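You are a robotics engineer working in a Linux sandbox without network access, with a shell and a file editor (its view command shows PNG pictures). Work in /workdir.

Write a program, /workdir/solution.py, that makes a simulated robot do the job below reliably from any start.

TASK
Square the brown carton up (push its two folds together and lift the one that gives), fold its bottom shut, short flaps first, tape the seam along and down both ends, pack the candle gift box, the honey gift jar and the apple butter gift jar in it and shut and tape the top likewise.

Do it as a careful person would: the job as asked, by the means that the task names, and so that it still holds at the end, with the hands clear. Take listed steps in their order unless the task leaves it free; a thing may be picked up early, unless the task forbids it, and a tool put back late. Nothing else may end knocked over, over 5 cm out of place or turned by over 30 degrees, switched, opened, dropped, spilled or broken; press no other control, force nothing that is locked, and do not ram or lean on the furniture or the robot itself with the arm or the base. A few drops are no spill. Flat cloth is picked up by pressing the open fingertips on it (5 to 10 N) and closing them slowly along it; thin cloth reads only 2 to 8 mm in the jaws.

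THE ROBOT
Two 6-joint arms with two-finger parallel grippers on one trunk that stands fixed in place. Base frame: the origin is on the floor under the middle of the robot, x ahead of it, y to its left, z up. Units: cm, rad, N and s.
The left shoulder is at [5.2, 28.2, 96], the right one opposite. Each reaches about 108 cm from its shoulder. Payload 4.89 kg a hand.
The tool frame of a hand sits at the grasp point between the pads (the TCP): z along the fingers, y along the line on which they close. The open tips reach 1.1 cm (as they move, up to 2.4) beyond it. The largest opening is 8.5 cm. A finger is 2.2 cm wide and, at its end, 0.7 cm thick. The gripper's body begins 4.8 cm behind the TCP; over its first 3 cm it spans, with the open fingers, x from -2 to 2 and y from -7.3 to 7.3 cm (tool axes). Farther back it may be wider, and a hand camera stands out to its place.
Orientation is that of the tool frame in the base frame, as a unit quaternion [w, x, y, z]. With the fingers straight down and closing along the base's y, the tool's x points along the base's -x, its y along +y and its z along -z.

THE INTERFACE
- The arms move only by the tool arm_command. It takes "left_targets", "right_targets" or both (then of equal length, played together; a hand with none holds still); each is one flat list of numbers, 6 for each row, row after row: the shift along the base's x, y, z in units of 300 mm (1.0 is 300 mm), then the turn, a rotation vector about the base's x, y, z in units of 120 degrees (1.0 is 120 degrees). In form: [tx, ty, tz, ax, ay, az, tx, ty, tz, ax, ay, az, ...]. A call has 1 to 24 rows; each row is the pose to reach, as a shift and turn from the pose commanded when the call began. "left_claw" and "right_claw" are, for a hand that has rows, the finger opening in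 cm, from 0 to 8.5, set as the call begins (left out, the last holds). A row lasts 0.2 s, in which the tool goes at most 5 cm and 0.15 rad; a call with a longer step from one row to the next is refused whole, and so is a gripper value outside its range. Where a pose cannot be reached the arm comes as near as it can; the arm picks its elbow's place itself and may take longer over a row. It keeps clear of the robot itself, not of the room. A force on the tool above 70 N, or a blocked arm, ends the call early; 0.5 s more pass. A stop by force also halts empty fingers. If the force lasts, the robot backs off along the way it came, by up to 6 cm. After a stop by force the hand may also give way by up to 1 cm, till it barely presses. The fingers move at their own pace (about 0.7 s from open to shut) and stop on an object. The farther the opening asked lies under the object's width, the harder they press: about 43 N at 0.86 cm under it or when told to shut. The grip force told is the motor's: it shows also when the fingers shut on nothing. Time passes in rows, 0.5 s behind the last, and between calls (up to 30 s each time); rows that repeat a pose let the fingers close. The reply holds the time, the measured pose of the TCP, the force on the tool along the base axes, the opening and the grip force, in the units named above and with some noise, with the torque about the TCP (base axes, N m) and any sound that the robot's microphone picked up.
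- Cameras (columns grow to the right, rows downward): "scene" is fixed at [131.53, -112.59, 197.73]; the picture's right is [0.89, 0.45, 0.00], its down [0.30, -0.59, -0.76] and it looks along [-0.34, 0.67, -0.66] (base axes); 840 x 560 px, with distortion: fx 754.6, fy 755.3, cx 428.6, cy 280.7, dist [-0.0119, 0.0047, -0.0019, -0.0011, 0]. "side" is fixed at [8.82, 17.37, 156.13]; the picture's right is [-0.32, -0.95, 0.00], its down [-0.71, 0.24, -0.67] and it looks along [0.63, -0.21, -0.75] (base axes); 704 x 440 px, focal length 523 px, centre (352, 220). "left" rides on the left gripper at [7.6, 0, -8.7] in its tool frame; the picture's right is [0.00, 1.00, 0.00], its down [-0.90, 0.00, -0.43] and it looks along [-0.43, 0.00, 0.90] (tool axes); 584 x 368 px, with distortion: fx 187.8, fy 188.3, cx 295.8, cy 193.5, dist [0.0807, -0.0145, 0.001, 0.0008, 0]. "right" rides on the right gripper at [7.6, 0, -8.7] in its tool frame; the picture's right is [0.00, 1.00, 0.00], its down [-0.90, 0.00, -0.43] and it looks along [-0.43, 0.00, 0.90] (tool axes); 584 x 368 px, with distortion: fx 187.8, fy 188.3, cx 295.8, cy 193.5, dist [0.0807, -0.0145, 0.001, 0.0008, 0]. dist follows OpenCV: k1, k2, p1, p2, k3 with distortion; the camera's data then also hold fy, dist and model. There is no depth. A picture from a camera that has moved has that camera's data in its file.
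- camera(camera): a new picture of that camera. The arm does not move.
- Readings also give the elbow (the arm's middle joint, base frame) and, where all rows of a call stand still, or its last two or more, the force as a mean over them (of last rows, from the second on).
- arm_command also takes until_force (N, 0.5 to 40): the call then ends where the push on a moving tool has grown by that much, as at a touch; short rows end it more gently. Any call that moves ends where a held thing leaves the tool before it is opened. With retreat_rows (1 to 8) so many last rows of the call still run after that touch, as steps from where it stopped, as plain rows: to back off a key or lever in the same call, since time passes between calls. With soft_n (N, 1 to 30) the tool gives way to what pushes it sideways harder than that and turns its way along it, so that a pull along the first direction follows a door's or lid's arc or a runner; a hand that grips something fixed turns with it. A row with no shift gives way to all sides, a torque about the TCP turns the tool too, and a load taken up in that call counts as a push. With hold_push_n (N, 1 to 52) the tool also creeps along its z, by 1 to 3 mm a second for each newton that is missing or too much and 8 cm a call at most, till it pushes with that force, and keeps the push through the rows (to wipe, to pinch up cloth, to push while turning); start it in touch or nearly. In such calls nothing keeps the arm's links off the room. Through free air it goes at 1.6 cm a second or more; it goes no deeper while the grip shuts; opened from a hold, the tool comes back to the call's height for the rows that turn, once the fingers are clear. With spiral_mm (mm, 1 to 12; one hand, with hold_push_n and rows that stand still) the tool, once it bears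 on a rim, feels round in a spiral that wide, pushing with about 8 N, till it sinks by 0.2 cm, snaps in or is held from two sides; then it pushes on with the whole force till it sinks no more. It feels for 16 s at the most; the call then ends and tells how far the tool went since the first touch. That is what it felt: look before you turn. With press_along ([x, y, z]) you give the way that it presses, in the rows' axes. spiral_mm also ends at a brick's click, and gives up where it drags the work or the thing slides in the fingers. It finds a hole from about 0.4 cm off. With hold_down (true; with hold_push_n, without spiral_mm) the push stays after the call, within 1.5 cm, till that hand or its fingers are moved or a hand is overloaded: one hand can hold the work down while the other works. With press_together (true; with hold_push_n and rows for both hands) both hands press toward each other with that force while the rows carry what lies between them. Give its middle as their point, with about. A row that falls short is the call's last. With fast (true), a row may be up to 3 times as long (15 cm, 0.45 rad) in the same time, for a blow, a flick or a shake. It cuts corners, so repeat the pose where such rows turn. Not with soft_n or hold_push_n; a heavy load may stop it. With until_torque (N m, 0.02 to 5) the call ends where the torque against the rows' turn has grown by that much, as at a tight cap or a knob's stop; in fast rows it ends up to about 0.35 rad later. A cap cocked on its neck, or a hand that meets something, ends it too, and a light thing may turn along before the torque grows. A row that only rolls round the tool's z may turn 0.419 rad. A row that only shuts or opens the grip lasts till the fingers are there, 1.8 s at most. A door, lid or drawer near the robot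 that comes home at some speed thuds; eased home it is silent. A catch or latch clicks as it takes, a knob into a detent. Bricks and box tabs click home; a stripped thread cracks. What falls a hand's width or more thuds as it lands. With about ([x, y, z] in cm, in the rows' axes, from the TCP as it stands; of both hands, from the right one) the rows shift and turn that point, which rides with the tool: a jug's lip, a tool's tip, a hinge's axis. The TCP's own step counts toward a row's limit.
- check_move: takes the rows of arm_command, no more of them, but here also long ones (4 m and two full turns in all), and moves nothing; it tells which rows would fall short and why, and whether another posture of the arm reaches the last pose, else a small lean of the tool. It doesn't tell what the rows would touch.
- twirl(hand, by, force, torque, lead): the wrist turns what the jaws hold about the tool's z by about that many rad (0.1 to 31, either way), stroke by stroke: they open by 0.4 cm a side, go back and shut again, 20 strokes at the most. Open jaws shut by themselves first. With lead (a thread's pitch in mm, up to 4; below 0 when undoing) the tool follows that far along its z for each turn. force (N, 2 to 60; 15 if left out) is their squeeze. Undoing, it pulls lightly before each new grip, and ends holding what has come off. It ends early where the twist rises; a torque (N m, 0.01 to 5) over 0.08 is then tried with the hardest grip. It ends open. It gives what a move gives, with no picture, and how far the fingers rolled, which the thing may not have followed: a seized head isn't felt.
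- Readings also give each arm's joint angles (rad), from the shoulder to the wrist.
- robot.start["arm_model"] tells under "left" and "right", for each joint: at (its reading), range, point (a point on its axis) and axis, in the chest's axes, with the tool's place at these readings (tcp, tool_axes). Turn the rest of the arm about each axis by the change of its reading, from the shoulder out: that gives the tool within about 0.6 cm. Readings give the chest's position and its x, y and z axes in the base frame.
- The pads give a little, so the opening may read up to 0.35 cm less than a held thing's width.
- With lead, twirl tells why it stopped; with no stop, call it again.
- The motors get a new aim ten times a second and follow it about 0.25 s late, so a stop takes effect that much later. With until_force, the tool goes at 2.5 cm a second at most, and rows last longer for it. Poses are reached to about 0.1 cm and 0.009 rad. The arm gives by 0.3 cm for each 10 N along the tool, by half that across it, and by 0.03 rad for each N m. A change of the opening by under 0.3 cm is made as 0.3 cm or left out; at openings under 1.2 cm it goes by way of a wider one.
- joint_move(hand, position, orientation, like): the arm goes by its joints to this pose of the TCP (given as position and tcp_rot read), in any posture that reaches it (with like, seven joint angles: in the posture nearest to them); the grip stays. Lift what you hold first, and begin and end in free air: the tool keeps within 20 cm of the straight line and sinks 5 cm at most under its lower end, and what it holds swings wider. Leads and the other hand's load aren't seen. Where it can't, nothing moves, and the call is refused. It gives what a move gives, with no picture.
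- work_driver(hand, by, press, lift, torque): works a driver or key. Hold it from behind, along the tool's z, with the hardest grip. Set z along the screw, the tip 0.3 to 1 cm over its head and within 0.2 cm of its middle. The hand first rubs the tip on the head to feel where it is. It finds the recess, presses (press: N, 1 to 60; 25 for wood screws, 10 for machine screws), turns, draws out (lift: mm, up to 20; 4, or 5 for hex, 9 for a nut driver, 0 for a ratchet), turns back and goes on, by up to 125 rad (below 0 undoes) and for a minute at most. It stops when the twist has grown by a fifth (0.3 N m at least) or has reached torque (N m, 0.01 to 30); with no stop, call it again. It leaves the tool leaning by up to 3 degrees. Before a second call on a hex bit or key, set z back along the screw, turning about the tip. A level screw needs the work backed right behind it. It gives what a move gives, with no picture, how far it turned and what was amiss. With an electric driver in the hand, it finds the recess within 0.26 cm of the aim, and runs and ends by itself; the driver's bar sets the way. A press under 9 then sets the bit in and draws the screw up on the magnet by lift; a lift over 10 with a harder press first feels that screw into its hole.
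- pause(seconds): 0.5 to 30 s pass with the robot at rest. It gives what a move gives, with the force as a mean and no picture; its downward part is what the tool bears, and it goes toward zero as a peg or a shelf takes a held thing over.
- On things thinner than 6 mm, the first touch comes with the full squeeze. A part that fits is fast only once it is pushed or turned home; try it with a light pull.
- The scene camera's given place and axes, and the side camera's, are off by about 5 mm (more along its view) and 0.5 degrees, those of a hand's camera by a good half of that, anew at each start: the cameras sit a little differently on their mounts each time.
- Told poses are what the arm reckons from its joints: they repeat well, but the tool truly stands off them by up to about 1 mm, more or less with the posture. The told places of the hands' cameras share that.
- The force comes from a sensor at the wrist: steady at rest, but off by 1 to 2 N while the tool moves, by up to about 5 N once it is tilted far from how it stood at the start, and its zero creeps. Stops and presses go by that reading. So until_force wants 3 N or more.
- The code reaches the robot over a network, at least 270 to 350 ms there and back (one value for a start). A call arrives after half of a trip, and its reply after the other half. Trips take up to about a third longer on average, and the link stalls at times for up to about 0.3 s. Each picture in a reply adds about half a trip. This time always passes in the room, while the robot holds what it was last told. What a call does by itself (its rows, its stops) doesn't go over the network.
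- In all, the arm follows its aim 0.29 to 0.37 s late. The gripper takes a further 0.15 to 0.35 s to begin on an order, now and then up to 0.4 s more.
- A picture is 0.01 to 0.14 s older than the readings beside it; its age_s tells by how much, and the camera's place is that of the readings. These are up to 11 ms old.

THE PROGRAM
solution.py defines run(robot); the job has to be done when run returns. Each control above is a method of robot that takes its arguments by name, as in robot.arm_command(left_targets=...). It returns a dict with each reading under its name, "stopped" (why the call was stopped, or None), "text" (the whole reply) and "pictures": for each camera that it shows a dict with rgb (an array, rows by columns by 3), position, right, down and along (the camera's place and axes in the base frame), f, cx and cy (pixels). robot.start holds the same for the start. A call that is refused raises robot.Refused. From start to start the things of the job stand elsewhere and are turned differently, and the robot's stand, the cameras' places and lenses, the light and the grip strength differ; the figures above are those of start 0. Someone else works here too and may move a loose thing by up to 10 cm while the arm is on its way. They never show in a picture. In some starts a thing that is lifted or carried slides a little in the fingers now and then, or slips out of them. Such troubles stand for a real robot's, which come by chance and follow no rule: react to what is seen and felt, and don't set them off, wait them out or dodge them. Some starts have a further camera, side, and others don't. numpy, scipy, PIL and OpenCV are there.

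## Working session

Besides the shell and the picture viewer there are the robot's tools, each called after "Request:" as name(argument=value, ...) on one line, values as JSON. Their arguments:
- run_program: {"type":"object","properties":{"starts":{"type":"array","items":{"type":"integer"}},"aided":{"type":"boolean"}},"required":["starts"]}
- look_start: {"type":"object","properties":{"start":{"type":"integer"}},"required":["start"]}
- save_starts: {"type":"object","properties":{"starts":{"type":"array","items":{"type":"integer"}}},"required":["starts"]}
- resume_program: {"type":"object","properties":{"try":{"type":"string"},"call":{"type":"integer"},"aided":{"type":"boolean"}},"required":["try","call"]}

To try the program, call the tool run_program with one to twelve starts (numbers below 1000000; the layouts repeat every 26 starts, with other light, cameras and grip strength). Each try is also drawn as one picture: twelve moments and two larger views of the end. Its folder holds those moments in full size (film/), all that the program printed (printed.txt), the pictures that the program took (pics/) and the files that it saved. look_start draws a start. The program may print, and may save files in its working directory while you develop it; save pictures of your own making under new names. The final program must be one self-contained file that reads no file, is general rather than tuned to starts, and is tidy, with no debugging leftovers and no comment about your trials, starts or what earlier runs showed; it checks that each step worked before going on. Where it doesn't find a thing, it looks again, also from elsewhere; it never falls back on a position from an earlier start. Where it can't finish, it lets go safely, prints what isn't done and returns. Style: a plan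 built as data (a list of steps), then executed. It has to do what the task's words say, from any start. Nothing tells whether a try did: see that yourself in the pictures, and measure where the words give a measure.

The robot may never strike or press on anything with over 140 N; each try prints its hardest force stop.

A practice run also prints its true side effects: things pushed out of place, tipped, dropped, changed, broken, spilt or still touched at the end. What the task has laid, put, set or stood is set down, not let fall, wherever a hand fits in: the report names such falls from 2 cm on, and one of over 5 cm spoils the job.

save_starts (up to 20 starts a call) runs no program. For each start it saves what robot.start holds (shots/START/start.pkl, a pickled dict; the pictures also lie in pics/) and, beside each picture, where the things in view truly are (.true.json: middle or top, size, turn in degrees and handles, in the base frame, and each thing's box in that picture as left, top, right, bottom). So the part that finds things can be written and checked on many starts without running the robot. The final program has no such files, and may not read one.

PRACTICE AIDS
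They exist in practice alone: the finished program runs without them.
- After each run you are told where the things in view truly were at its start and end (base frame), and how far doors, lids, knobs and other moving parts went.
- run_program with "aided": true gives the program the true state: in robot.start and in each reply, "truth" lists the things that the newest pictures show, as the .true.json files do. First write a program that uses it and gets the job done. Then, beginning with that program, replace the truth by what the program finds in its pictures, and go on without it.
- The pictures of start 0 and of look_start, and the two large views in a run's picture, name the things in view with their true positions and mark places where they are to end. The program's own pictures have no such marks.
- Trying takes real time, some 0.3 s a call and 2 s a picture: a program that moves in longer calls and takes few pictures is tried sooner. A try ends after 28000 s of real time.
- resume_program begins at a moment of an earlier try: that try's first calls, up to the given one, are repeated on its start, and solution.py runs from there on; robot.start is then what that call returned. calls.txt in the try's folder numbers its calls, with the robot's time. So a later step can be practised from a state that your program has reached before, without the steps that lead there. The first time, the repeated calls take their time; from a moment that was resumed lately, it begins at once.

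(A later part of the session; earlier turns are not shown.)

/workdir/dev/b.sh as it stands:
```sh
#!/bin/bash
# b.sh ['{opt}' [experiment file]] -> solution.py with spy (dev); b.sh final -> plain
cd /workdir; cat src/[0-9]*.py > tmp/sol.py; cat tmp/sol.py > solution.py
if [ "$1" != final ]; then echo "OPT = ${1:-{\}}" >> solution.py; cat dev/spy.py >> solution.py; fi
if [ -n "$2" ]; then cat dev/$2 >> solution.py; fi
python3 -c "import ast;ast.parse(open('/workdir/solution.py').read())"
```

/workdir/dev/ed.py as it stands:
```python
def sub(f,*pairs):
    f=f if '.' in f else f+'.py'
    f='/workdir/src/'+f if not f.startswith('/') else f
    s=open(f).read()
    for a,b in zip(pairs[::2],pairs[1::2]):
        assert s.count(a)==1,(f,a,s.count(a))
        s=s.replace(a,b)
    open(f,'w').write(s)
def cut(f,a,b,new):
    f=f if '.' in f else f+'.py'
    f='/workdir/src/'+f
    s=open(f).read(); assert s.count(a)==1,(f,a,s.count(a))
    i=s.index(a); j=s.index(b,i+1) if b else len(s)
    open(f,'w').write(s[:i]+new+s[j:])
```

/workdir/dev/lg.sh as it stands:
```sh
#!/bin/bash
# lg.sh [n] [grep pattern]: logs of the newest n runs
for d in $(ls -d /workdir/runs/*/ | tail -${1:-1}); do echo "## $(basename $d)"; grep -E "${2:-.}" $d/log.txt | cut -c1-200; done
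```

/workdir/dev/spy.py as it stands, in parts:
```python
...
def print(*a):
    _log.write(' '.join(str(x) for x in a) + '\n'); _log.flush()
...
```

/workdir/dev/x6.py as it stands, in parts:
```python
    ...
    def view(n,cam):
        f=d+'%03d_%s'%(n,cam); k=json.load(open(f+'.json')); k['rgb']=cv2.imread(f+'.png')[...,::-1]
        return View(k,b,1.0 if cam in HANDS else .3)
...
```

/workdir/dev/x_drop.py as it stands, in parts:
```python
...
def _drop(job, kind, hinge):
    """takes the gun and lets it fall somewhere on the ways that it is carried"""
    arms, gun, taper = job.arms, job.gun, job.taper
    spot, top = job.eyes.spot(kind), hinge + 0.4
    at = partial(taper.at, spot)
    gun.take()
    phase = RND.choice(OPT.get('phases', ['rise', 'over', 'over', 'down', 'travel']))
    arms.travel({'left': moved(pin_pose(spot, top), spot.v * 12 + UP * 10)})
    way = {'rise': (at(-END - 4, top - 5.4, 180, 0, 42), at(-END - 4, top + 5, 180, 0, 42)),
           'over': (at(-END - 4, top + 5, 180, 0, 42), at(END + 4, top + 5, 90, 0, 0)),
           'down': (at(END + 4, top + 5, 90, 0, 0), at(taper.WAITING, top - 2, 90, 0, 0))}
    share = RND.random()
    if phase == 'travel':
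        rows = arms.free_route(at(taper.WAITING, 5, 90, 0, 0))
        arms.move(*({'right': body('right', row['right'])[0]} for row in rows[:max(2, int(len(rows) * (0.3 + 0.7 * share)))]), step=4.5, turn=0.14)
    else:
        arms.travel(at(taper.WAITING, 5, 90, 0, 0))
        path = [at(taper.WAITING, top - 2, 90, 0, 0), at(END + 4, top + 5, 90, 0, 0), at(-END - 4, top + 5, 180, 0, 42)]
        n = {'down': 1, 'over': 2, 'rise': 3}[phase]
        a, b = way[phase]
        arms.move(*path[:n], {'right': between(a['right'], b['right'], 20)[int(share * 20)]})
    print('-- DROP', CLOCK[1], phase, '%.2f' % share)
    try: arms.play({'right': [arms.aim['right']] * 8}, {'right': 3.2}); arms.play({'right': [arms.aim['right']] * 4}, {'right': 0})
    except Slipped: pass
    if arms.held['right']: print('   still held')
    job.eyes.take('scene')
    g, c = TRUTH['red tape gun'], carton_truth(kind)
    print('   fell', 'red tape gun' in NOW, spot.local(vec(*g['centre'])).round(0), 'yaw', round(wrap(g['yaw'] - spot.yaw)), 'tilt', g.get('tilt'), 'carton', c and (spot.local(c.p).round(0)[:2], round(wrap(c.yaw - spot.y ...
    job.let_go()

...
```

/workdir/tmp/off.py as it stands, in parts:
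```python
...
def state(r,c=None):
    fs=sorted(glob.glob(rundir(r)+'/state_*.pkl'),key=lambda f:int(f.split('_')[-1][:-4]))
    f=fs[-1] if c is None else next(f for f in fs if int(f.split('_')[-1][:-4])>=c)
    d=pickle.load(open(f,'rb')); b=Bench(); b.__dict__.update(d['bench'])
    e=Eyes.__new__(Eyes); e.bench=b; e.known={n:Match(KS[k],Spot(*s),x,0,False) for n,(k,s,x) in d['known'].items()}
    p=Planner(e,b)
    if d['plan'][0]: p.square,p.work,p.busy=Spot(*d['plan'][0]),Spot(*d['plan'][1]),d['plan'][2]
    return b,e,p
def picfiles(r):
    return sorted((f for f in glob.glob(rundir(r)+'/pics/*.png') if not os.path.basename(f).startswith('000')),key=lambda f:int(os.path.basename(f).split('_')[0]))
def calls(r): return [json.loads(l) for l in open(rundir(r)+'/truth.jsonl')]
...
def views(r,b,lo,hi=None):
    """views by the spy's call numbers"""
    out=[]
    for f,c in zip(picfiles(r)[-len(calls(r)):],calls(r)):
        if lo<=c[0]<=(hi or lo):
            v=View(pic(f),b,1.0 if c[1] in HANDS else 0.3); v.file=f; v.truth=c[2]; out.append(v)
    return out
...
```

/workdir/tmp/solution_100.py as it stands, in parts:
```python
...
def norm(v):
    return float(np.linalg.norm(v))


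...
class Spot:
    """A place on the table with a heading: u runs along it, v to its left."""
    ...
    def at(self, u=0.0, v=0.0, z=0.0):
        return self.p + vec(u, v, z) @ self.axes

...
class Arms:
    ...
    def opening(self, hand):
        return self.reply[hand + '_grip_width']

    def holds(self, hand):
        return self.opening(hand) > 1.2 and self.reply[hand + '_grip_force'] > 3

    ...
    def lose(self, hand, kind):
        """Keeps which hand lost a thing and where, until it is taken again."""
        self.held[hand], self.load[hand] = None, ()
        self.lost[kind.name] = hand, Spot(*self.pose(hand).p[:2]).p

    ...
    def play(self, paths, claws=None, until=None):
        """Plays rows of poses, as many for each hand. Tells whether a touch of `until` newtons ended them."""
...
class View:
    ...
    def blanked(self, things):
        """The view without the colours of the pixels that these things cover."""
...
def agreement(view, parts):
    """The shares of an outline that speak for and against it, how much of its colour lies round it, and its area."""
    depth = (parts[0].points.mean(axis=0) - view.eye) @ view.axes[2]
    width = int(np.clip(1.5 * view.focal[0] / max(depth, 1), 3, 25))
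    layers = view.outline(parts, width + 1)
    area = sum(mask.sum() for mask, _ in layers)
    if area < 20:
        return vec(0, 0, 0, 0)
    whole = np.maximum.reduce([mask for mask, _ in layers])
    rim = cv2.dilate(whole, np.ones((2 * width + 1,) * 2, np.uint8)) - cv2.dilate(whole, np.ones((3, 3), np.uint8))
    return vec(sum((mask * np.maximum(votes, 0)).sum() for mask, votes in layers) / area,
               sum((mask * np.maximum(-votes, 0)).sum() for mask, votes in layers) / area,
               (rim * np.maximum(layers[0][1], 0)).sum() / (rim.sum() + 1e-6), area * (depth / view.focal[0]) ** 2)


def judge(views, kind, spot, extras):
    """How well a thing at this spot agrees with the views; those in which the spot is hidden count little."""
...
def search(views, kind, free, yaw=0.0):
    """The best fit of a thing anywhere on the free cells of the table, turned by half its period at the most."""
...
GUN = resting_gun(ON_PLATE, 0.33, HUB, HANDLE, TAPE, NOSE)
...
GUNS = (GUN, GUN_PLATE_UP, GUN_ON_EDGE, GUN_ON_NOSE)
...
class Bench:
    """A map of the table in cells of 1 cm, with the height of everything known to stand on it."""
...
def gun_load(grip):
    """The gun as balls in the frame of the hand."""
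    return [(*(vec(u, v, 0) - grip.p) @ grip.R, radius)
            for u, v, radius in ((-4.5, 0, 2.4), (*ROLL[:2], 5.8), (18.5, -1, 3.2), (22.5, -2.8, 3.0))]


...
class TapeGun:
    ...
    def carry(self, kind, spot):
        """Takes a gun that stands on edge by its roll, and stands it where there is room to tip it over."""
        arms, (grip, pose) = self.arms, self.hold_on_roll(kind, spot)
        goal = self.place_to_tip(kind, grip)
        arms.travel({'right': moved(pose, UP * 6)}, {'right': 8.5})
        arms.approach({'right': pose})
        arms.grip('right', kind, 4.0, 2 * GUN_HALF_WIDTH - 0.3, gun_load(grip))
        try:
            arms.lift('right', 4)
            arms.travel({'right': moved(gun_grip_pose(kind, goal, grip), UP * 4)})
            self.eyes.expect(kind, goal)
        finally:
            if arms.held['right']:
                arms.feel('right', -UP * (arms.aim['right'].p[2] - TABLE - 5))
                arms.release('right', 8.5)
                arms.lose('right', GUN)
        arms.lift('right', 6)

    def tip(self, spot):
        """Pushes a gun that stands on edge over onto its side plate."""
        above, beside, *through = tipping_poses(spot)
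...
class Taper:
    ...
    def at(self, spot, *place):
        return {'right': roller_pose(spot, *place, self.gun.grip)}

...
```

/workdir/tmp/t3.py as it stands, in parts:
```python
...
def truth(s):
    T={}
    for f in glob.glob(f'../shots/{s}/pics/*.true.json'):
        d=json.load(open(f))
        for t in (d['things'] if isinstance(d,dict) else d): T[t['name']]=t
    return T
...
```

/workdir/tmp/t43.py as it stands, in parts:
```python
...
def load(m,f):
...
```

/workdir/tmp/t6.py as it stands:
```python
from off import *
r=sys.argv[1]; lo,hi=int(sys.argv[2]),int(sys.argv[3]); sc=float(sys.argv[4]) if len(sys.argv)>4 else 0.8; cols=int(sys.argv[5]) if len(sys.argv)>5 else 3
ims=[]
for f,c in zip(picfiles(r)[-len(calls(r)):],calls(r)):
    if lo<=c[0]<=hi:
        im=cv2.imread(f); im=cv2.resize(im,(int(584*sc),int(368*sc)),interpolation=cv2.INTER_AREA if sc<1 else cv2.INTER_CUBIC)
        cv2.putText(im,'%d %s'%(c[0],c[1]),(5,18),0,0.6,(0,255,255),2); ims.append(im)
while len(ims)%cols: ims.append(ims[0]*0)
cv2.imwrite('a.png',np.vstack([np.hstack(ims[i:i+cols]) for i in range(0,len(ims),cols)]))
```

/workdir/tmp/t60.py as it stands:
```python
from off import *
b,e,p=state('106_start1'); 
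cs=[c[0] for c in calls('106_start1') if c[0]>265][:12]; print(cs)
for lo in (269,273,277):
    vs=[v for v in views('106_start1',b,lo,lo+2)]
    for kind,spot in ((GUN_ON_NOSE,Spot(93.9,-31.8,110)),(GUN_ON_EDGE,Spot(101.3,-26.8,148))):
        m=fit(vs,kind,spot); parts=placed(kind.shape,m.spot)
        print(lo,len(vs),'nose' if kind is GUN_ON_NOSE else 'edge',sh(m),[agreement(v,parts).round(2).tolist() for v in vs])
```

```bash
cd /workdir; python3 - <<'EOF'
import sys; sys.path.insert(0,'dev')
from ed import *
sub('3_sight','''    depth = (parts[0].points.mean(axis=0) - view.eye) @ view.axes[2]
''','''    bulk = max((part.points for part in parts), key=lambda points: np.ptp(points, axis=0).prod())
    depth = (bulk.mean(axis=0) - view.eye) @ view.axes[2]
''')
sub('/workdir/dev/x_drop.py','''    try: arms.play({'right': [arms.aim['right']] * 8}, {'right': 3.2}); arms.play({'right': [arms.aim['right']] * 4}, {'right': 0})
    except Slipped: pass
    if arms.held['right']: print('   still held')
''','''    arms.lose('right', GUN)
    arms.play({'right': [arms.aim['right']] * 12}, {'right': 8.5})
    arms.play({'right': [arms.aim['right']] * 4}, {'right': 0})
    if arms.holds('right'): print('   still held', arms.opening('right')); arms.held['right'] = GUN; arms.load['right'] = gun_load(gun.grip); arms.lost.clear()
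''',"['rise', 'over', 'over', 'down', 'travel']","['rise', 'rise', 'over', 'down', 'travel', 'travel', 'travel']")
EOF
dev/b.sh final; cd tmp; python3 t60.py | cut -c1-60; cat > t61.py <<'EOF'
# regression of the gun's kind on all near looks of recent spy runs: old against new scoring
from off import *
import re, importlib.util, multiprocessing as mp
spec=importlib.util.spec_from_file_location('old','/workdir/tmp/solution_100.py'); old=importlib.util.module_from_spec(spec); spec.loader.exec_module(old)
N={'gun':0,'gun-plate':1,'gun-edge':2,'gun-nose':3}
def one(job):
    r,c,k,x,y,yaw,rest=job
    try:
        b,e,p=state(r); vs=[v for v in views(r,b,c-2,c) if v.trust==1]
        if len(vs)!=2: return None
        vs=[v.blanked([pts for n,pts in b.things.items() if n!='tape gun']) for v in vs]
        free=Bench.NEAR&(np.linalg.norm(Bench.CELLS-Spot(x,y,yaw).at(9),axis=2)<25)
        ms=[search(vs,kind,free,yaw) for kind in GUNS]
        new=max(range(4),key=lambda i:(ms[i].sound,ms[i].score))
        os_=[old.judge(vs,m.kind,m.spot,()) for m in ms]
        o=max(range(4),key=lambda i:(os_[i].sound,os_[i].score))
        return r,c,k,o,new,[round(m.score) for m in ms],[round(m.score) for m in os_],rest
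    except Exception as ex: return None
jobs=[]
for d in sorted(glob.glob('/workdir/runs/*/log.txt')):
    r=d.split('/')[-2]
    if int(r[:3])<62 or not os.path.exists(os.path.dirname(d)+'/truth.jsonl') or not glob.glob(os.path.dirname(d)+'/state_*'): continue
    n=0
    for l in open(d):
        m=re.match(r'   see (\d+) (gun\S*) (\S+) (\S+) (\S+) +s\S+ (.*)',l)
        if m and int(m[1])>30 and (m[2]!='gun' or n<1):
            n+=m[2]=='gun'; jobs.append((r,int(m[1]),N[m[2]],float(m[3]),float(m[4]),float(m[5]),m[6]))
jobs=[j for j in jobs if j[0]!='106_start1' or j[1]<290]
print(len(jobs))
res=[x for x in mp.Pool(os.cpu_count()).map(one,jobs) if x]
from collections import Counter
print(Counter((k,o,n) for r,c,k,o,n,*_ in res))
for x in res:
    if len({x[2],x[3],x[4]})>1: print(x)
EOF
timeout 560 python3 t61.py | cut -c1-170
```

```text
[266, 267, 269, 271, 273, 275, 277, 279, 281, 283, 287, 289]
269 2 nose tape g 93.8 -31.8 110 [] s267.29 [[0.69, 0.07, 0.
269 2 edge tape g 100.3 -28.8 138 [] s85.20! [[0.59, 0.11, 0
273 2 nose tape g 93.7 -31.9 109 [] s251.11 [[0.68, 0.07, 0.
273 2 edge tape g 101.4 -26.8 148 [] s106.07 [[0.6, 0.09, 0.
277 2 nose tape g 93.8 -31.8 110 [] s266.44 [[0.68, 0.07, 0.
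277 2 edge tape g 100.8 -28.7 140 [] s86.23 [[0.59, 0.11, 0.
200
Counter({(2, 2, 2): 77, (0, 0, 0): 65, (3, 3, 3): 19, (1, 0, 0): 5, (2, 3, 3): 5, (1, 1, 1): 3, (2, 2, 3): 2, (3, 2, 0): 1, (2, 0, 0): 1, (0, 1, 1): 1})
('062_start36', 354, 1, 0, 0, [245, 71, 68, 67], [218, 78, 97, 21], '')
('062_start36', 366, 1, 0, 0, [126, 38, 32, 35], [113, 39, 44, 12], '')
('062_start36', 378, 1, 0, 0, [129, 39, 33, 36], [115, 38, 42, 12], '')
('062_start36', 390, 1, 0, 0, [130, 39, 33, 35], [116, 37, 41, 11], '')
('062_start36', 402, 1, 0, 0, [129, 40, 34, 33], [115, 36, 41, 11], '')
('064_start44', 388, 2, 3, 3, [60, 56, 54, 230], [58, 67, 72, 112], 'err 9.1 2.5 -19 tilt 90')
('064_start44', 397, 3, 2, 0, [140, 92, 85, 109], [134, 48, 168, 58], 'err 7.7 -2.6 16 tilt 90')
('064_start44', 436, 2, 3, 3, [59, 58, 56, 230], [57, 69, 75, 112], 'err 9.1 2.4 -18 tilt 90')
('064_start44', 440, 2, 3, 3, [60, 49, 71, 267], [55, 55, 93, 110], 'err 9.0 2.8 -20 tilt 90')
('064_start44', 467, 2, 3, 3, [61, 56, 54, 231], [58, 67, 72, 112], 'err 9.0 2.5 -18 tilt 90')
('076_start60', 176, 2, 0, 0, [239, 67, 141, 29], [221, 82, 220, 17], '')
('096_start135', 362, 2, 3, 3, [12, 0, 0, 69], [11, 0, 0, 41], '')
('105_start165', 284, 0, 1, 1, [136, 72, 68, 15], [119, 79, 70, 9], 'err -0.6 -0.3 1 tilt 0')
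('106_start1', 275, 2, 2, 3, [73, 60, 106, 251], [72, 73, 150, 132], 'err 8.7 3.5 -36 tilt 90')
('106_start1', 283, 2, 2, 3, [71, 59, 107, 252], [71, 72, 151, 132], 'err 8.7 3.7 -36 tilt 90')
```

```bash
cd /workdir; dev/b.sh '{"drops": (5, 0), "until": "lay the carton on its side", "seed": 1}' x_drop.py
```

```text
(no output)
```

Request:
run_program(starts=[0,1,4,7,10,22], aided=true)

```text
start 0: the program ran to its end; ended at 2392 s after 955 calls; force stops 0; side effects: gift gun on the floor; picture: runs/107_start0/film.png
truly, at the start (base frame, cm): brown carton middle [76.7, -4.6, 74.2], turned -45.0 degrees; candle gift box middle [64.0, 22.7, 75.6], turned 66.0 degrees; brown carton inside top [73.2, -8.1, 81.8], turned -45.0 degrees; honey gift jar middle [59.3, -0.3, 77.0], turned 151.0 degrees; apple butter gift jar middle [46.3, 17.0, 77.0], turned 174.0 degrees; brown carton back bottom flap middle [80.7, -21.8, 75.1], turned to 0.0 degrees (shut 90.0, open 0.0); brown carton right bottom flap middle [83.4, -24.0, 74.4], turned to -0.0 degrees (shut 90.0, open 0.0); brown carton front bottom flap middle [70.1, -11.2, 74.2], turned to 0.0 degrees (shut 90.0, open 0.0); brown carton back wall middle [87.3, -15.2, 75.1], turned to 178.0 degrees (shut 90.0, open 0.0); brown carton left bottom flap middle [67.9, -8.5, 74.8], turned to 0.0 degrees (shut 90.0, open 0.0); brown carton right wall middle [89.8, -17.7, 74.4], turned to 2.0 degrees (shut 90.0, open 0.0); brown carton left top flap middle [80.6, 4.2, 74.8], turned to 0.0 degrees (shut 90.0, open 0.0); brown carton left wall middle [74.2, -2.1, 74.8], turned to 2.0 degrees (shut 90.0, open 0.0); brown carton front top flap middle [83.4, 2.0, 74.2], turned to 0.0 degrees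 (shut 90.0, open 0.0); brown carton back top flap middle [94.0, -8.6, 75.1], turned to 0.0 degrees (shut 90.0, open 0.0); brown carton right top flap middle [96.2, -11.3, 74.4], turned to -0.0 degrees (shut 90.0, open 0.0)
truly, at the end (base frame, cm): brown carton middle [62.2, -14.6, 87.1], turned -36.0 degrees; candle gift box middle [65.8, 30.0, 75.6], turned 0.0 degrees; brown carton inside top [66.7, -8.4, 92.1], turned -36.0 degrees; honey gift jar middle [49.8, 30.0, 77.0], turned 171.0 degrees; apple butter gift jar middle [42.1, 20.8, 77.0], turned 168.0 degrees; brown carton right bottom flap middle [73.0, -12.8, 92.3], turned to 90.7 degrees (shut 90.0, open 0.0); brown carton back bottom flap middle [69.5, -5.7, 92.7], turned to 90.3 degrees (shut 90.0, open 0.0); brown carton right wall middle [76.0, -15.2, 87.1], turned to 87.6 degrees (shut 90.0, open 0.0); brown carton back wall middle [71.8, -2.6, 87.1], turned to 92.4 degrees (shut 90.0, open 0.0); brown carton front bottom flap middle [64.4, -11.5, 92.7], turned to 90.3 degrees (shut 90.0, open 0.0); brown carton left bottom flap middle [61.0, -4.3, 92.3], turned to 90.4 degrees (shut 90.0, open 0.0); brown carton right top flap middle [76.0, -15.2, 78.2], turned to 0.0 degrees (shut 90.0, open 0.0); brown carton back top flap middle [71.8, -2.6, 77.8], turned to 1.0 degrees (shut 90.0, open 0.0); brown carton left wall middle [58.0, -1.9, 87.1], turned to 87.6 degrees (shut 90.0, open 0.0); brown carton front top flap middle [62.2, -14.5, 77.8], turned to 0.7 degrees (shut 90.0, open 0.0); leaflet middle [110.9, 19.0, 87.3], turned -45.0 degrees
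truly, parts that move: brown carton back bottom flap turns from 90 (shut) to 0 (open) degrees: 0 at the start, 0 to 90.3 on the way, 90.3 at the end; brown carton right bottom flap turns from 90 (shut) to 0 (open) degrees: -0 at the start, -0.1 to 150.2 on the way, 90.7 at the end; brown carton front bottom flap turns from 90 (shut) to 0 (open) degrees: 0 at the start, 0 to 90.3 on the way, 90.3 at the end; brown carton back wall turns from 90 (shut) to 0 (open) degrees: 178 at the start, 46.6 to 178 on the way, 92.4 at the end; brown carton left bottom flap turns from 90 (shut) to 0 (open) degrees: 0 at the start, 0 to 149.9 on the way, 90.4 at the end; brown carton right wall turns from 90 (shut) to 0 (open) degrees: 2 at the start, 2 to 133.4 on the way, 87.6 at the end; brown carton left top flap turns from 90 (shut) to 0 (open) degrees: 0 at the start, 0 to 0.4 on the way, 0.3 at the end; brown carton left wall turns from 90 (shut) to 0 (open) degrees: 2 at the start, 2 to 133.4 on the way, 87.6 at the end

start 1: the program ran to its end; ended at 1533 s after 591 calls; force stops 0; side effects: none; picture: runs/107_start1/film.png
truly, at the start (base frame, cm): brown carton middle [83.2, -16.5, 74.2], turned -55.0 degrees; candle gift box middle [78.0, 6.9, 75.6], turned 0.0 degrees; brown carton inside top [79.1, -19.4, 81.8], turned -55.0 degrees; honey gift jar middle [52.8, -12.4, 77.0], turned 55.0 degrees; apple butter gift jar middle [55.9, 9.8, 77.0], turned -60.0 degrees; brown carton back bottom flap middle [84.2, -34.2, 75.1], turned to 0.0 degrees (shut 90.0, open 0.0); brown carton right bottom flap middle [86.5, -36.8, 74.4], turned to -0.0 degrees (shut 90.0, open 0.0); brown carton front bottom flap middle [75.5, -21.9, 74.2], turned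 to 0.0 degrees (shut 90.0, open 0.0); brown carton left bottom flap middle [73.8, -18.8, 74.8], turned to 0.0 degrees (shut 90.0, open 0.0); brown carton back wall middle [91.8, -28.8, 75.1], turned to 178.0 degrees (shut 90.0, open 0.0); brown carton right wall middle [93.9, -31.6, 74.4], turned to 2.0 degrees (shut 90.0, open 0.0); brown carton left wall middle [81.2, -13.6, 74.8], turned to 2.0 degrees (shut 90.0, open 0.0)
truly, at the end (base frame, cm): brown carton middle [60.7, -12.8, 87.1], turned -45.0 degrees; candle gift box middle [77.8, 22.1, 75.6], turned 0.0 degrees; brown carton inside top [66.1, -7.4, 92.1], turned -45.0 degrees; honey gift jar middle [35.8, 10.3, 77.0], turned 75.0 degrees; apple butter gift jar middle [55.8, 22.0, 77.0], turned -40.0 degrees; red tape gun middle [112.4, -42.8, 76.9], turned 14.0 degrees; brown carton right wall middle [74.2, -15.5, 87.1], turned to 87.5 degrees (shut 90.0, open 0.0); brown carton right top flap middle [74.2, -15.5, 78.2], turned to 0.9 degrees (shut 90.0, open 0.0)
truly, parts that move: brown carton back bottom flap turns from 90 (shut) to 0 (open) degrees: 0 at the start, 0 to 90.4 on the way, 90.3 at the end; brown carton right bottom flap turns from 90 (shut) to 0 (open) degrees: -0 at the start, -0 to 150.7 on the way, 91.2 at the end; brown carton front bottom flap turns from 90 (shut) to 0 (open) degrees: 0 at the start, 0 to 90.4 on the way, 90.3 at the end; brown carton left bottom flap turns from 90 (shut) to 0 (open) degrees: 0 at the start, 0 to 149.7 on the way, 90.9 at the end; brown carton back wall turns from 90 (shut) to 0 (open) degrees: 178 at the start, 46.4 to 178 on the way, 92.5 at the end; brown carton right wall turns from 90 (shut) to 0 (open) degrees: 2 at the start, 2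 to 133.6 on the way, 87.5 at the end; brown carton left wall turns from 90 (shut) to 0 (open) degrees: 2 at the start, 2 to 133.6 on the way, 87.5 at the end; brown carton right top flap turns from 90 (shut) to 0 (open) degrees: -0 at the start, -0 to 0.9 on the way, 0.9 at the end

start 4: the program ran to its end; ended at 1295 s after 499 calls; force stops 0; side effects: gift gun on the floor; picture: runs/107_start4/film.png
truly, at the start (base frame, cm): brown carton middle [38.5, -50.5, 74.2], turned -88.0 degrees; candle gift box middle [45.9, -13.2, 75.6], turned -161.0 degrees; brown carton inside top [33.5, -50.7, 81.8], turned -88.0 degrees; honey gift jar middle [47.9, -29.1, 77.0], turned 128.0 degrees; apple butter gift jar middle [35.1, -27.9, 77.0], turned 146.0 degrees; brown carton left wall middle [38.4, -47.0, 74.8], turned to 2.0 degrees (shut 90.0, open 0.0); brown carton left top flap middle [47.4, -46.7, 74.8], turned to 0.0 degrees (shut 90.0, open 0.0); brown carton front top flap middle [47.9, -50.2, 74.2], turned to 0.0 degrees (shut 90.0, open 0.0); brown carton left bottom flap middle [29.4, -47.4, 74.8], turned to 0.0 degrees (shut 90.0, open 0.0); brown carton front bottom flap middle [29.1, -50.9, 74.2], turned to 0.0 degrees (shut 90.0, open 0.0); brown carton back wall middle [39.0, -65.5, 75.1], turned to 178.0 degrees (shut 90.0, open 0.0); brown carton back top flap middle [48.4, -65.2, 75.1], turned to 0.0 degrees (shut 90.0, open 0.0); brown carton back bottom flap middle [29.7, -65.9, 75.1], turned to 0.0 degrees (shut 90.0, open 0.0); brown carton right wall middle [39.2, -69.0, 74.4], turned to 2.0 degrees (shut 90.0, open 0.0); brown carton right top flap middle [48.1, -68.7, 74.4], turned to -0.0 degrees (shut 90.0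, open 0.0); brown carton right bottom flap middle [30.2, -69.4, 74.4], turned to -0.0 degrees (shut 90.0, open 0.0)
truly, at the end (base frame, cm): brown carton middle [49.6, -18.7, 87.1], turned -50.0 degrees; candle gift box middle [67.5, -102.3, 75.6], turned 30.0 degrees; brown carton inside top [55.4, -13.8, 92.1], turned -50.0 degrees; honey gift jar middle [86.5, -20.0, 77.0], turned 129.0 degrees; apple butter gift jar middle [78.3, -32.0, 77.0], turned 146.0 degrees; brown carton back bottom flap middle [58.7, -11.7, 92.7], turned to 90.4 degrees (shut 90.0, open 0.0); brown carton left bottom flap middle [50.8, -8.4, 92.2], turned to 91.1 degrees (shut 90.0, open 0.0); brown carton front bottom flap middle [52.5, -16.3, 92.7], turned to 90.3 degrees (shut 90.0, open 0.0); brown carton right bottom flap middle [60.4, -19.6, 92.1], turned to 93.5 degrees (shut 90.0, open 0.0); brown carton back wall middle [61.6, -9.2, 87.1], turned to 91.8 degrees (shut 90.0, open 0.0); brown carton left wall middle [48.4, -5.4, 87.1], turned to 88.2 degrees (shut 90.0, open 0.0); brown carton right wall middle [62.8, -22.5, 87.1], turned to 88.2 degrees (shut 90.0, open 0.0); leaflet middle [74.7, -66.3, 87.3], turned -81.0 degrees; brown carton left top flap middle [48.4, -5.4, 78.2], turned to 0.0 degrees (shut 90.0, open 0.0); brown carton right top flap middle [62.8, -22.6, 78.2], turned to -0.0 degrees (shut 90.0, open 0.0); brown carton front top flap middle [49.6, -18.7, 77.8], turned to 0.3 degrees (shut 90.0, open 0.0)
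truly, parts that move: brown carton left wall turns from 90 (shut) to 0 (open) degrees: 2 at the start, 2 to 134.2 on the way, 88.2 at the end; brown carton left top flap turns from 90 (shut) to 0 (open) degrees: 0 at the start, 0 to 0 on the way, 0 at the end; brown carton front top flap turns from 90 (shut) to 0 (open) degrees: 0 at the start, 0 to 1.1 on the way, 0.3 at the end; brown carton left bottom flap turns from 90 (shut) to 0 (open) degrees: 0 at the start, 0 to 146.3 on the way, 91.1 at the end; brown carton front bottom flap turns from 90 (shut) to 0 (open) degrees: 0 at the start, 0 to 90.4 on the way, 90.3 at the end; brown carton back wall turns from 90 (shut) to 0 (open) degrees: 178 at the start, 45.8 to 178 on the way, 91.8 at the end; brown carton back top flap turns from 90 (shut) to 0 (open) degrees: 0 at the start, -0.2 to 0.7 on the way, 0.7 at the end; brown carton back bottom flap turns from 90 (shut) to 0 (open) degrees: 0 at the start, 0 to 90.4 on the way, 90.4 at the end

start 7: the program ran to its end; ended at 1490 s after 608 calls; force stops 0; side effects: gift gun on the floor; picture: runs/107_start7/film.png
truly, at the start (base frame, cm): brown carton middle [81.8, -18.4, 74.2], turned -38.0 degrees; candle gift box middle [78.0, 9.3, 75.6], turned 51.0 degrees; brown carton inside top [78.8, -22.4, 81.8], turned -38.0 degrees; honey gift jar middle [54.8, 8.7, 77.0], turned 113.0 degrees; apple butter gift jar middle [65.8, 1.8, 77.0], turned -21.0 degrees; brown carton left bottom flap middle [73.5, -23.4, 74.8], turned to 0.0 degrees (shut 90.0, open 0.0); brown carton front bottom flap middle [76.1, -25.9, 74.2], turned to 0.0 degrees (shut 90.0, open 0.0); brown carton left wall middle [79.0, -16.3, 74.8], turned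 to 2.0 degrees (shut 90.0, open 0.0); brown carton back bottom flap middle [87.9, -35.0, 75.1], turned to 0.0 degrees (shut 90.0, open 0.0); brown carton back wall middle [93.7, -27.6, 75.1], turned to 178.0 degrees (shut 90.0, open 0.0)
truly, at the end (base frame, cm): brown carton middle [60.1, -10.3, 87.1], turned -46.0 degrees; candle gift box middle [88.3, 20.3, 75.6], turned 30.0 degrees; brown carton inside top [65.6, -5.0, 92.1], turned -46.0 degrees; honey gift jar middle [58.1, 24.1, 77.0], turned 132.0 degrees; apple butter gift jar middle [71.9, 26.1, 77.0], turned -1.0 degrees; brown carton right bottom flap middle [70.9, -10.3, 92.3], turned to 90.1 degrees (shut 90.0, open 0.0); brown carton right wall middle [73.5, -13.2, 87.1], turned to 88.4 degrees (shut 90.0, open 0.0); brown carton back bottom flap middle [68.7, -2.6, 92.7], turned to 90.3 degrees (shut 90.0, open 0.0); brown carton back wall middle [71.4, 0.1, 87.1], turned to 91.6 degrees (shut 90.0, open 0.0); brown carton front bottom flap middle [62.8, -7.6, 92.7], turned to 90.2 degrees (shut 90.0, open 0.0); brown carton right top flap middle [73.5, -13.2, 78.2], turned to -0.0 degrees (shut 90.0, open 0.0); brown carton left bottom flap middle [60.6, 0.2, 92.1], turned to 92.9 degrees (shut 90.0, open 0.0); brown carton back top flap middle [71.4, 0.1, 77.8], turned to 0.7 degrees (shut 90.0, open 0.0); brown carton left wall middle [58.0, 3.0, 87.1], turned to 88.4 degrees (shut 90.0, open 0.0); brown carton front top flap middle [60.1, -10.3, 77.8], turned to 0.4 degrees (shut 90.0, open 0.0); leaflet middle [124.1, 7.0, 87.3], turned -48.0 degrees
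truly, parts that move: brown carton left bottom flap turns from 90 (shut) to 0 (open) degrees: 0 at the start, 0 to 153.2 on the way, 92.9 at the end; brown carton front bottom flap turns from 90 (shut) to 0 (open) degrees: 0 at the start, 0 to 90.3 on the way, 90.2 at the end; brown carton left wall turns from 90 (shut) to 0 (open) degrees: 2 at the start, 2 to 134.2 on the way, 88.4 at the end; brown carton back bottom flap turns from 90 (shut) to 0 (open) degrees: 0 at the start, 0 to 90.3 on the way, 90.3 at the end; brown carton back wall turns from 90 (shut) to 0 (open) degrees: 178 at the start, 45.8 to 178 on the way, 91.6 at the end; brown carton back top flap turns from 90 (shut) to 0 (open) degrees: 0 at the start, -0.7 to 1 on the way, 0.7 at the end; brown carton front top flap turns from 90 (shut) to 0 (open) degrees: 0 at the start, 0 to 1.8 on the way, 0.4 at the end; brown carton left top flap turns from 90 (shut) to 0 (open) degrees: 0 at the start, 0 to 0.4 on the way, 0.4 at the end

start 10: the program ran to its end; ended at 4049 s after 1468 calls; force stops 0; side effects: none; picture: runs/107_start10/film.png
truly, at the start (base frame, cm): candle gift box middle [67.3, 4.6, 75.6], turned -43.0 degrees; brown carton inside top [74.8, -13.1, 81.8], turned -73.0 degrees; honey gift jar middle [75.3, 9.3, 77.0], turned -157.0 degrees; apple butter gift jar middle [52.2, 2.6, 77.0], turned -158.0 degrees; brown carton back bottom flap middle [75.1, -28.7, 75.1], turned to 0.0 degrees (shut 90.0, open 0.0); brown carton right bottom flap middle [76.5, -31.9, 74.4], turned to -0.0 degrees (shut 90.0, open 0.0); brown carton front bottom flap middle [70.6, -14.4, 74.2], turned to 0.0 degrees (shut 90.0, open 0.0); brown carton left bottom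 flap middle [69.9, -10.9, 74.8], turned to 0.0 degrees (shut 90.0, open 0.0); brown carton back wall middle [84.1, -25.9, 75.1], turned to 178.0 degrees (shut 90.0, open 0.0); brown carton right wall middle [85.1, -29.3, 74.4], turned to 2.0 degrees (shut 90.0, open 0.0)
truly, at the end (base frame, cm): brown carton middle [59.3, -15.0, 87.1], turned -49.0 degrees; candle gift box middle [59.8, 22.4, 75.6], turned -172.0 degrees; brown carton inside top [65.0, -10.0, 92.1], turned -49.0 degrees; honey gift jar middle [76.0, 22.0, 77.0], turned 163.0 degrees; apple butter gift jar middle [38.6, 14.6, 77.0], turned -145.0 degrees; red tape gun middle [96.7, -38.1, 78.6], turned -31.0 degrees; brown carton right wall middle [72.5, -18.5, 87.1], turned to 88.5 degrees (shut 90.0, open 0.0); brown carton right bottom flap middle [70.1, -15.6, 92.2], turned to 92.5 degrees (shut 90.0, open 0.0); brown carton right top flap middle [72.5, -18.5, 78.2], turned to -0.2 degrees (shut 90.0, open 0.0)
truly, parts that move: brown carton back bottom flap turns from 90 (shut) to 0 (open) degrees: 0 at the start, 0 to 90.4 on the way, 90.4 at the end; brown carton right bottom flap turns from 90 (shut) to 0 (open) degrees: -0 at the start, -0 to 146.3 on the way, 92.5 at the end; brown carton front bottom flap turns from 90 (shut) to 0 (open) degrees: 0 at the start, 0 to 90.5 on the way, 90.4 at the end; brown carton left bottom flap turns from 90 (shut) to 0 (open) degrees: 0 at the start, 0 to 154.8 on the way, 93.2 at the end; brown carton back wall turns from 90 (shut) to 0 (open) degrees: 178 at the start, 46 to 178 on the way, 91.5 at the end; brown carton right wall turns from 90 (shut) to 0 (open) degrees: 2 at the start, 2 to 134 on the way, 88.5 at the end; brown carton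 right top flap turns from 90 (shut) to 0 (open) degrees: -0 at the start, -0.2 to -0 on the way, -0.2 at the end; brown carton back top flap turns from 90 (shut) to 0 (open) degrees: 0 at the start, 0 to 1.5 on the way, 1.2 at the end

start 22: the program ran to its end; ended at 988 s after 424 calls; force stops 0; side effects: none; picture: runs/107_start22/film.png
truly, at the start (base frame, cm): brown carton middle [80.0, -13.8, 74.2], turned -50.0 degrees; candle gift box middle [68.2, 12.0, 75.6], turned -73.0 degrees; brown carton inside top [76.1, -17.0, 81.8], turned -50.0 degrees; honey gift jar middle [60.7, 3.6, 77.0], turned 127.0 degrees; apple butter gift jar middle [50.9, 4.9, 77.0], turned -138.0 degrees; brown carton left bottom flap middle [70.8, -16.9, 74.8], turned to 0.0 degrees (shut 90.0, open 0.0); brown carton front bottom flap middle [72.7, -19.8, 74.2], turned to 0.0 degrees (shut 90.0, open 0.0); brown carton back bottom flap middle [82.3, -31.4, 75.1], turned to 0.0 degrees (shut 90.0, open 0.0); brown carton left wall middle [77.7, -11.1, 74.8], turned to 2.0 degrees (shut 90.0, open 0.0); brown carton right bottom flap middle [84.9, -33.8, 74.4], turned to -0.0 degrees (shut 90.0, open 0.0); brown carton back wall middle [89.5, -25.4, 75.1], turned to 178.0 degrees (shut 90.0, open 0.0); brown carton left top flap middle [84.6, -5.4, 74.8], turned to 0.0 degrees (shut 90.0, open 0.0)
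truly, at the end (base frame, cm): brown carton middle [57.6, -12.4, 87.1], turned -40.0 degrees; candle gift box middle [69.8, 24.0, 75.6], turned -180.0 degrees; brown carton inside top [62.5, -6.5, 92.1], turned -40.0 degrees; honey gift jar middle [53.9, 20.0, 77.0], turned 148.0 degrees; apple butter gift jar middle [39.8, 14.1, 77.0], turned -138.0 degrees; brown carton right bottom flap middle [68.3, -11.2, 92.2], turned to 92.3 degrees (shut 90.0, open 0.0); brown carton right wall middle [71.2, -13.7, 87.1], turned to 89.0 degrees (shut 90.0, open 0.0); brown carton back bottom flap middle [65.2, -3.6, 92.7], turned to 90.4 degrees (shut 90.0, open 0.0); brown carton back wall middle [67.6, -0.7, 87.1], turned to 91.0 degrees (shut 90.0, open 0.0); brown carton front bottom flap middle [60.1, -9.4, 92.7], turned to 90.4 degrees (shut 90.0, open 0.0); brown carton right top flap middle [71.2, -13.6, 78.2], turned to 1.0 degrees (shut 90.0, open 0.0); brown carton left bottom flap middle [56.9, -1.9, 92.2], turned to 91.5 degrees (shut 90.0, open 0.0); brown carton left wall middle [54.0, 0.6, 87.1], turned to 89.0 degrees (shut 90.0, open 0.0); brown carton back top flap middle [67.6, -0.8, 77.8], turned to 1.0 degrees (shut 90.0, open 0.0); leaflet middle [110.9, 11.9, 87.3], turned -45.0 degrees; brown carton left top flap middle [54.0, 0.6, 78.2], turned to 0.4 degrees (shut 90.0, open 0.0)
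truly, parts that move: brown carton left bottom flap turns from 90 (shut) to 0 (open) degrees: 0 at the start, 0 to 148.1 on the way, 91.5 at the end; brown carton front bottom flap turns from 90 (shut) to 0 (open) degrees: 0 at the start, 0 to 90.5 on the way, 90.4 at the end; brown carton back bottom flap turns from 90 (shut) to 0 (open) degrees: 0 at the start, 0 to 90.4 on the way, 90.4 at the end; brown carton left wall turns from 90 (shut) to 0 (open) degrees: 2 at the start, 2 to 134.3 on the way, 89 at the end; brown carton right bottom flap turns from 90 (shut) to 0 (open) degrees: -0 at the start, -0.1 to 152.2 on the way, 92.3 at the end; brown carton back wall turns from 90 (shut) to 0 (open) degrees: 178 at the start, 45.7 to 178 on the way, 91 at the end; brown carton left top flap turns from 90 (shut) to 0 (open) degrees: 0 at the start, 0 to 0.4 on the way, 0.4 at the end; brown carton right wall turns from 90 (shut) to 0 (open) degrees: 2 at the start, 2 to 134.3 on the way, 89 at the end
```

```bash
cd /workdir; dev/lg.sh 6 'DROP|fell|   do |^recover|^tidy|^cannot|Not done: [^l]|Error|letting|still|force' | cut -c1-110 | uniq | sed -e 's/(array//'
```

```text
## 107_start0
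-- DROP 252 rise 0.57
   fell True [-20.  -2.   5.] yaw -146 tilt 90 carton ([7., 1.]), 16)
   do 273 carry
   do 289 carry
   do 302 carry
   do 315 carry
   do 328 carry
   do 341 carry
   do 354 carry
   do 367 carry
   do 380 carry
   do 393 carry
   do 406 carry
   do 419 carry
recover: the tape gun does not come to lie where it can be taken
   do 432 carton by [-7.  2.] h 15.55
   do 446 carry
   do 464 tip
   do 484 drag
   do 501 drag
   do 518 drag
-- DROP 571 travel 0.43
   still held 2.21
   fell True [34. 10.  9.] yaw 132 tilt 79 carton ([-0.,  0.]), 1)
-- DROP 607 travel 0.76
   fell True [23.  6.  9.] yaw 147 tilt 90 carton ([-0.,  0.]), 0)
   do 625 carry
recover: there is no free way for the arms
   do 645 carry
   do 661 tip
   do 677 drag
   do 695 drag
   do 738 carton by [ 5. -0.] h 13.05
-- DROP 773 rise 0.04
   fell False [-22.   0.  28.] yaw 1 tilt 90 carton ([ 2., -1.]), 8)
recover: the tape gun is not to be found
Not done: tape the bottom; lay the carton on its side; stand it on its bottom; spread the long top flaps; pack
## 107_start1
   do 136 drag
-- DROP 253 travel 0.25
   still held 2.21
   fell True [46.  8.  9.] yaw 99 tilt 73 carton ([-0.,  0.]), -1)
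-- DROP 287 travel 0.09
   fell True [57.  7.  3.] yaw 128 tilt 0 carton ([-0.,  0.]), -1)
   do 312 drag
-- DROP 359 rise 0.88
   fell True [-26.  -5.   5.] yaw 126 tilt 90 carton ([-0., -0.]), -1)
   do 378 carry
   do 395 tip
-- DROP 454 travel 0.90
   fell True [27. -1.  5.] yaw 144 tilt 90 carton ([-4., -0.]), 11)
   do 474 tip
   do 507 carton by [ 3. -1.] h 13.05
-- DROP 535 travel 0.20
   fell True [52.  6.  3.] yaw 130 tilt 0 carton ([-0.,  0.]), -1)
   do 560 drag
## 107_start10
   do 127 drag
   do 140 drag
-- DROP 260 over 0.92
   fell False [19. -0. 39.] yaw 4 tilt 90 carton ([-11.,  -1.]), 5)
   do 277 carton by [10. -0.] h 13.05
   do 297 drag
   do 315 drag
   do 333 drag
   do 350 drag
   do 367 drag
   do 386 drag
   do 403 drag
   do 416 flip
-- DROP 458 over 0.38
   fell False [-5. -0. 38.] yaw -1 tilt 90 carton ([-0.,  0.]), 0)
   do 476 flip
   force 490 improve.flip 32
   force 491 improve.flip 33
   do 502 carry
   do 519 tip
   do 533 carry
   do 546 tip
   do 560 carry
   do 573 tip
   do 587 carry
   do 600 tip
   do 614 carry
   do 627 tip
   do 641 carry
recover: the tape gun does not come to lie where it can be taken
   do 658 tip
   do 672 carry
   do 685 tip
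   do 699 carry
   do 712 tip
   do 726 carry
   do 739 tip
   do 753 carry
   do 766 tip
   do 780 carry
   do 793 tip
   do 807 carry
tidy: the tape gun does not come to lie where it can be taken
   do 821 tip
   do 835 carry
   do 848 tip
   do 862 carry
   do 875 tip
   do 889 carry
   do 902 tip
   do 916 carry
   do 929 tip
   do 943 carry
   do 956 tip
   do 970 carry
tidy: the tape gun does not come to lie where it can be taken
   do 984 tip
   do 998 carry
   do 1011 tip
   do 1025 carry
   do 1038 tip
   do 1052 carry
   do 1065 tip
   do 1079 carry
   do 1092 tip
   do 1106 carry
   do 1119 tip
   do 1133 carry
tidy: the tape gun does not come to lie where it can be taken
   do 1147 tip
   do 1161 carry
   do 1174 tip
   do 1188 carry
   do 1201 tip
   do 1215 carry
   do 1228 tip
   do 1242 carry
   do 1255 tip
   do 1269 carry
   do 1282 tip
   do 1296 carry
tidy: the tape gun does not come to lie where it can be taken
   do 1310 tip
   do 1324 carry
   do 1337 tip
   do 1351 carry
   do 1364 tip
   do 1378 carry
   do 1391 tip
   do 1405 carry
   do 1418 tip
   do 1432 carry
   do 1445 tip
   do 1459 carry
tidy: the tape gun does not come to lie where it can be taken
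Not done: tape the bottom; lay the carton on its side; stand it on its bottom; spread the long top flaps; pack
## 107_start22
-- DROP 243 over 0.98
   fell False [21.  0. 40.] yaw 110 tilt 90 carton ([-4., -0.]), 5)
recover: the tape gun is not to be found
Not done: tape the bottom; lay the carton on its side; stand it on its bottom; spread the long top flaps; pack
## 107_start4
-- DROP 308 rise 0.56
   fell False [-22.   1.  34.] yaw 10 tilt 95 carton ([-0.,  0.]), -1)
recover: the tape gun is not to be found
Not done: tape the bottom; lay the carton on its side; stand it on its bottom; spread the long top flaps; pack
## 107_start7
   do 138 drag
-- DROP 256 travel 0.82
   fell True [21.  2.  3.] yaw 135 tilt 176 carton ([-2., -1.]), -1)
   do 274 drag
   do 291 drag
   do 304 drag
   do 317 flip
recover: the tape gun has slipped from the right hand
   do 374 drag
-- DROP 422 rise 0.85
   fell False [-22.   0.  37.] yaw 0 tilt 90 carton ([-0.,  0.]), -1)
recover: the tape gun is not to be found
Not done: tape the bottom; lay the carton on its side; stand it on its bottom; spread the long top flaps; pack
```

```bash
cd /workdir; grep -A13 "DROP 252" runs/107_start0/log.txt | cut -c1-100; grep -A14 "do 476 flip" runs/107_start10/log.txt | cut -c1-100;  grep -A9 "DROP" runs/107_start22/log.txt | cut -c1-100; cat dev/p.sh; cd tmp; cat > t62.py <<'EOF'
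from off import *
ims=[]
for a in sys.argv[1:]:
    r,cs=a.split(':'); pairs=list(zip(picfiles(r)[-len(calls(r)):],calls(r)))
    for c in cs.split(','):
        f=next(f for f,k in pairs if k[0]>=int(c.rstrip('s')) and (not c.endswith('s') or k[1]=='scene'))
        im=cv2.imread(f)
        if 'scene' in f: im=im[130:470,150:690]
        im=cv2.resize(im,(380,240),interpolation=cv2.INTER_AREA); cv2.putText(im,r[4:]+':'+c,(2,14),0,.5,(0,255,255),1); ims.append(im)
while len(ims)%4: ims.append(ims[0]*0)
cv2.imwrite('a.png',np.vstack([np.hstack(ims[i:i+4]) for i in range(0,len(ims),4)]))
EOF
python3 t62.py 107_start0:252s,272,288,301 107_start10:518,532,545,559 107_start22:243s,250,256,259s
```

```text
-- DROP 252 rise 0.57
   !! 253 attempt3._drop ['heard: thud']
   fell True [-20.  -2.   5.] yaw -146 tilt 90 carton (array([7., 1.]), 16)
== recover call 256 t 636
   see 259 botup 72.2 -12.8 -37 [-20, 90, 90, 90] s406.29 err -0.5 0.4 7 [91, 91, 90, 90]
   see 261 botup 72.4 -12.3 -29 [-46, 90, 90, 86] s509.82 err -0.5 -0.1 -1 [91, 91, 90, 90]
   see 268 gun-edge 59.9 3.9 170  s196.03 err -0.3 0.5 -2 tilt 90
   seek 268 tape gun True
   see 272 gun-edge 60.1 3.8 169  s201.34 err -0.1 0.5 -1 tilt 90
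   do 273 carry
   see 288 gun-edge 89.5 -35.7 30  s211.37 err -0.8 0.1 -0 tilt 90
   do 289 carry
   see 301 gun-edge 89.1 -36.3 30  s212.14 err -0.8 0.1 0 tilt 90
   do 302 carry
   do 476 flip
   see 479 gun-plate 42.1 5.8 81  s68.42 err -0.3 -0.3 -1 tilt 180
   force 490 improve.flip 32
   force 491 improve.flip 33
   see 497 gun-edge 44.1 5.3 68  s100.75 err 0.1 -0.1 1 tilt 90
   see 501 gun-edge 44.1 5.4 69  s119.95 err 0.1 -0.0 0 tilt 90
   do 502 carry
   see 518 gun-edge 88.9 -34.1 -30  s182.96 err -0.1 0.4 0 tilt 90
   do 519 tip
   see 528 gun-edge 87.0 -37.1 -57  s155.11 err -0.2 0.5 0 tilt 90
   see 532 gun-edge 87.0 -37.0 -58  s153.80 err -0.2 0.4 0 tilt 90
   do 533 carry
   see 545 gun-edge 88.9 -33.8 -32  s184.53 err -0.1 0.4 1 tilt 90
   do 546 tip
   see 555 gun-edge 86.9 -36.7 -58  s153.83 err -0.3 0.4 0 tilt 90
-- DROP 243 over 0.98
   !! 244 attempt3._drop ['heard: thud']
   fell False [21.  0. 40.] yaw 110 tilt 90 carton (array([-4., -0.]), 5)
== recover call 247 t 642
   see 249 botup 62.9 -6.7 -40 [76, 68, 84, 83] s560.03 err -0.3 -0.1 0 [92, 92, 90, 90]
   see 251 botup 63.0 -6.7 -40 [76, 68, 84, 84] s568.23 err -0.5 -0.1 0 [92, 92, 90, 90]
   seek 257 tape gun False
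   seek 265 tape gun False
   seek 273 tape gun False
   seek 282 tape gun False
#!/bin/bash
# p.sh run fromcall tocall [scale cols]: pictures by the spy's call numbers -> tmp/a.png
cd /workdir/tmp; python3 t6.py "$@"
```

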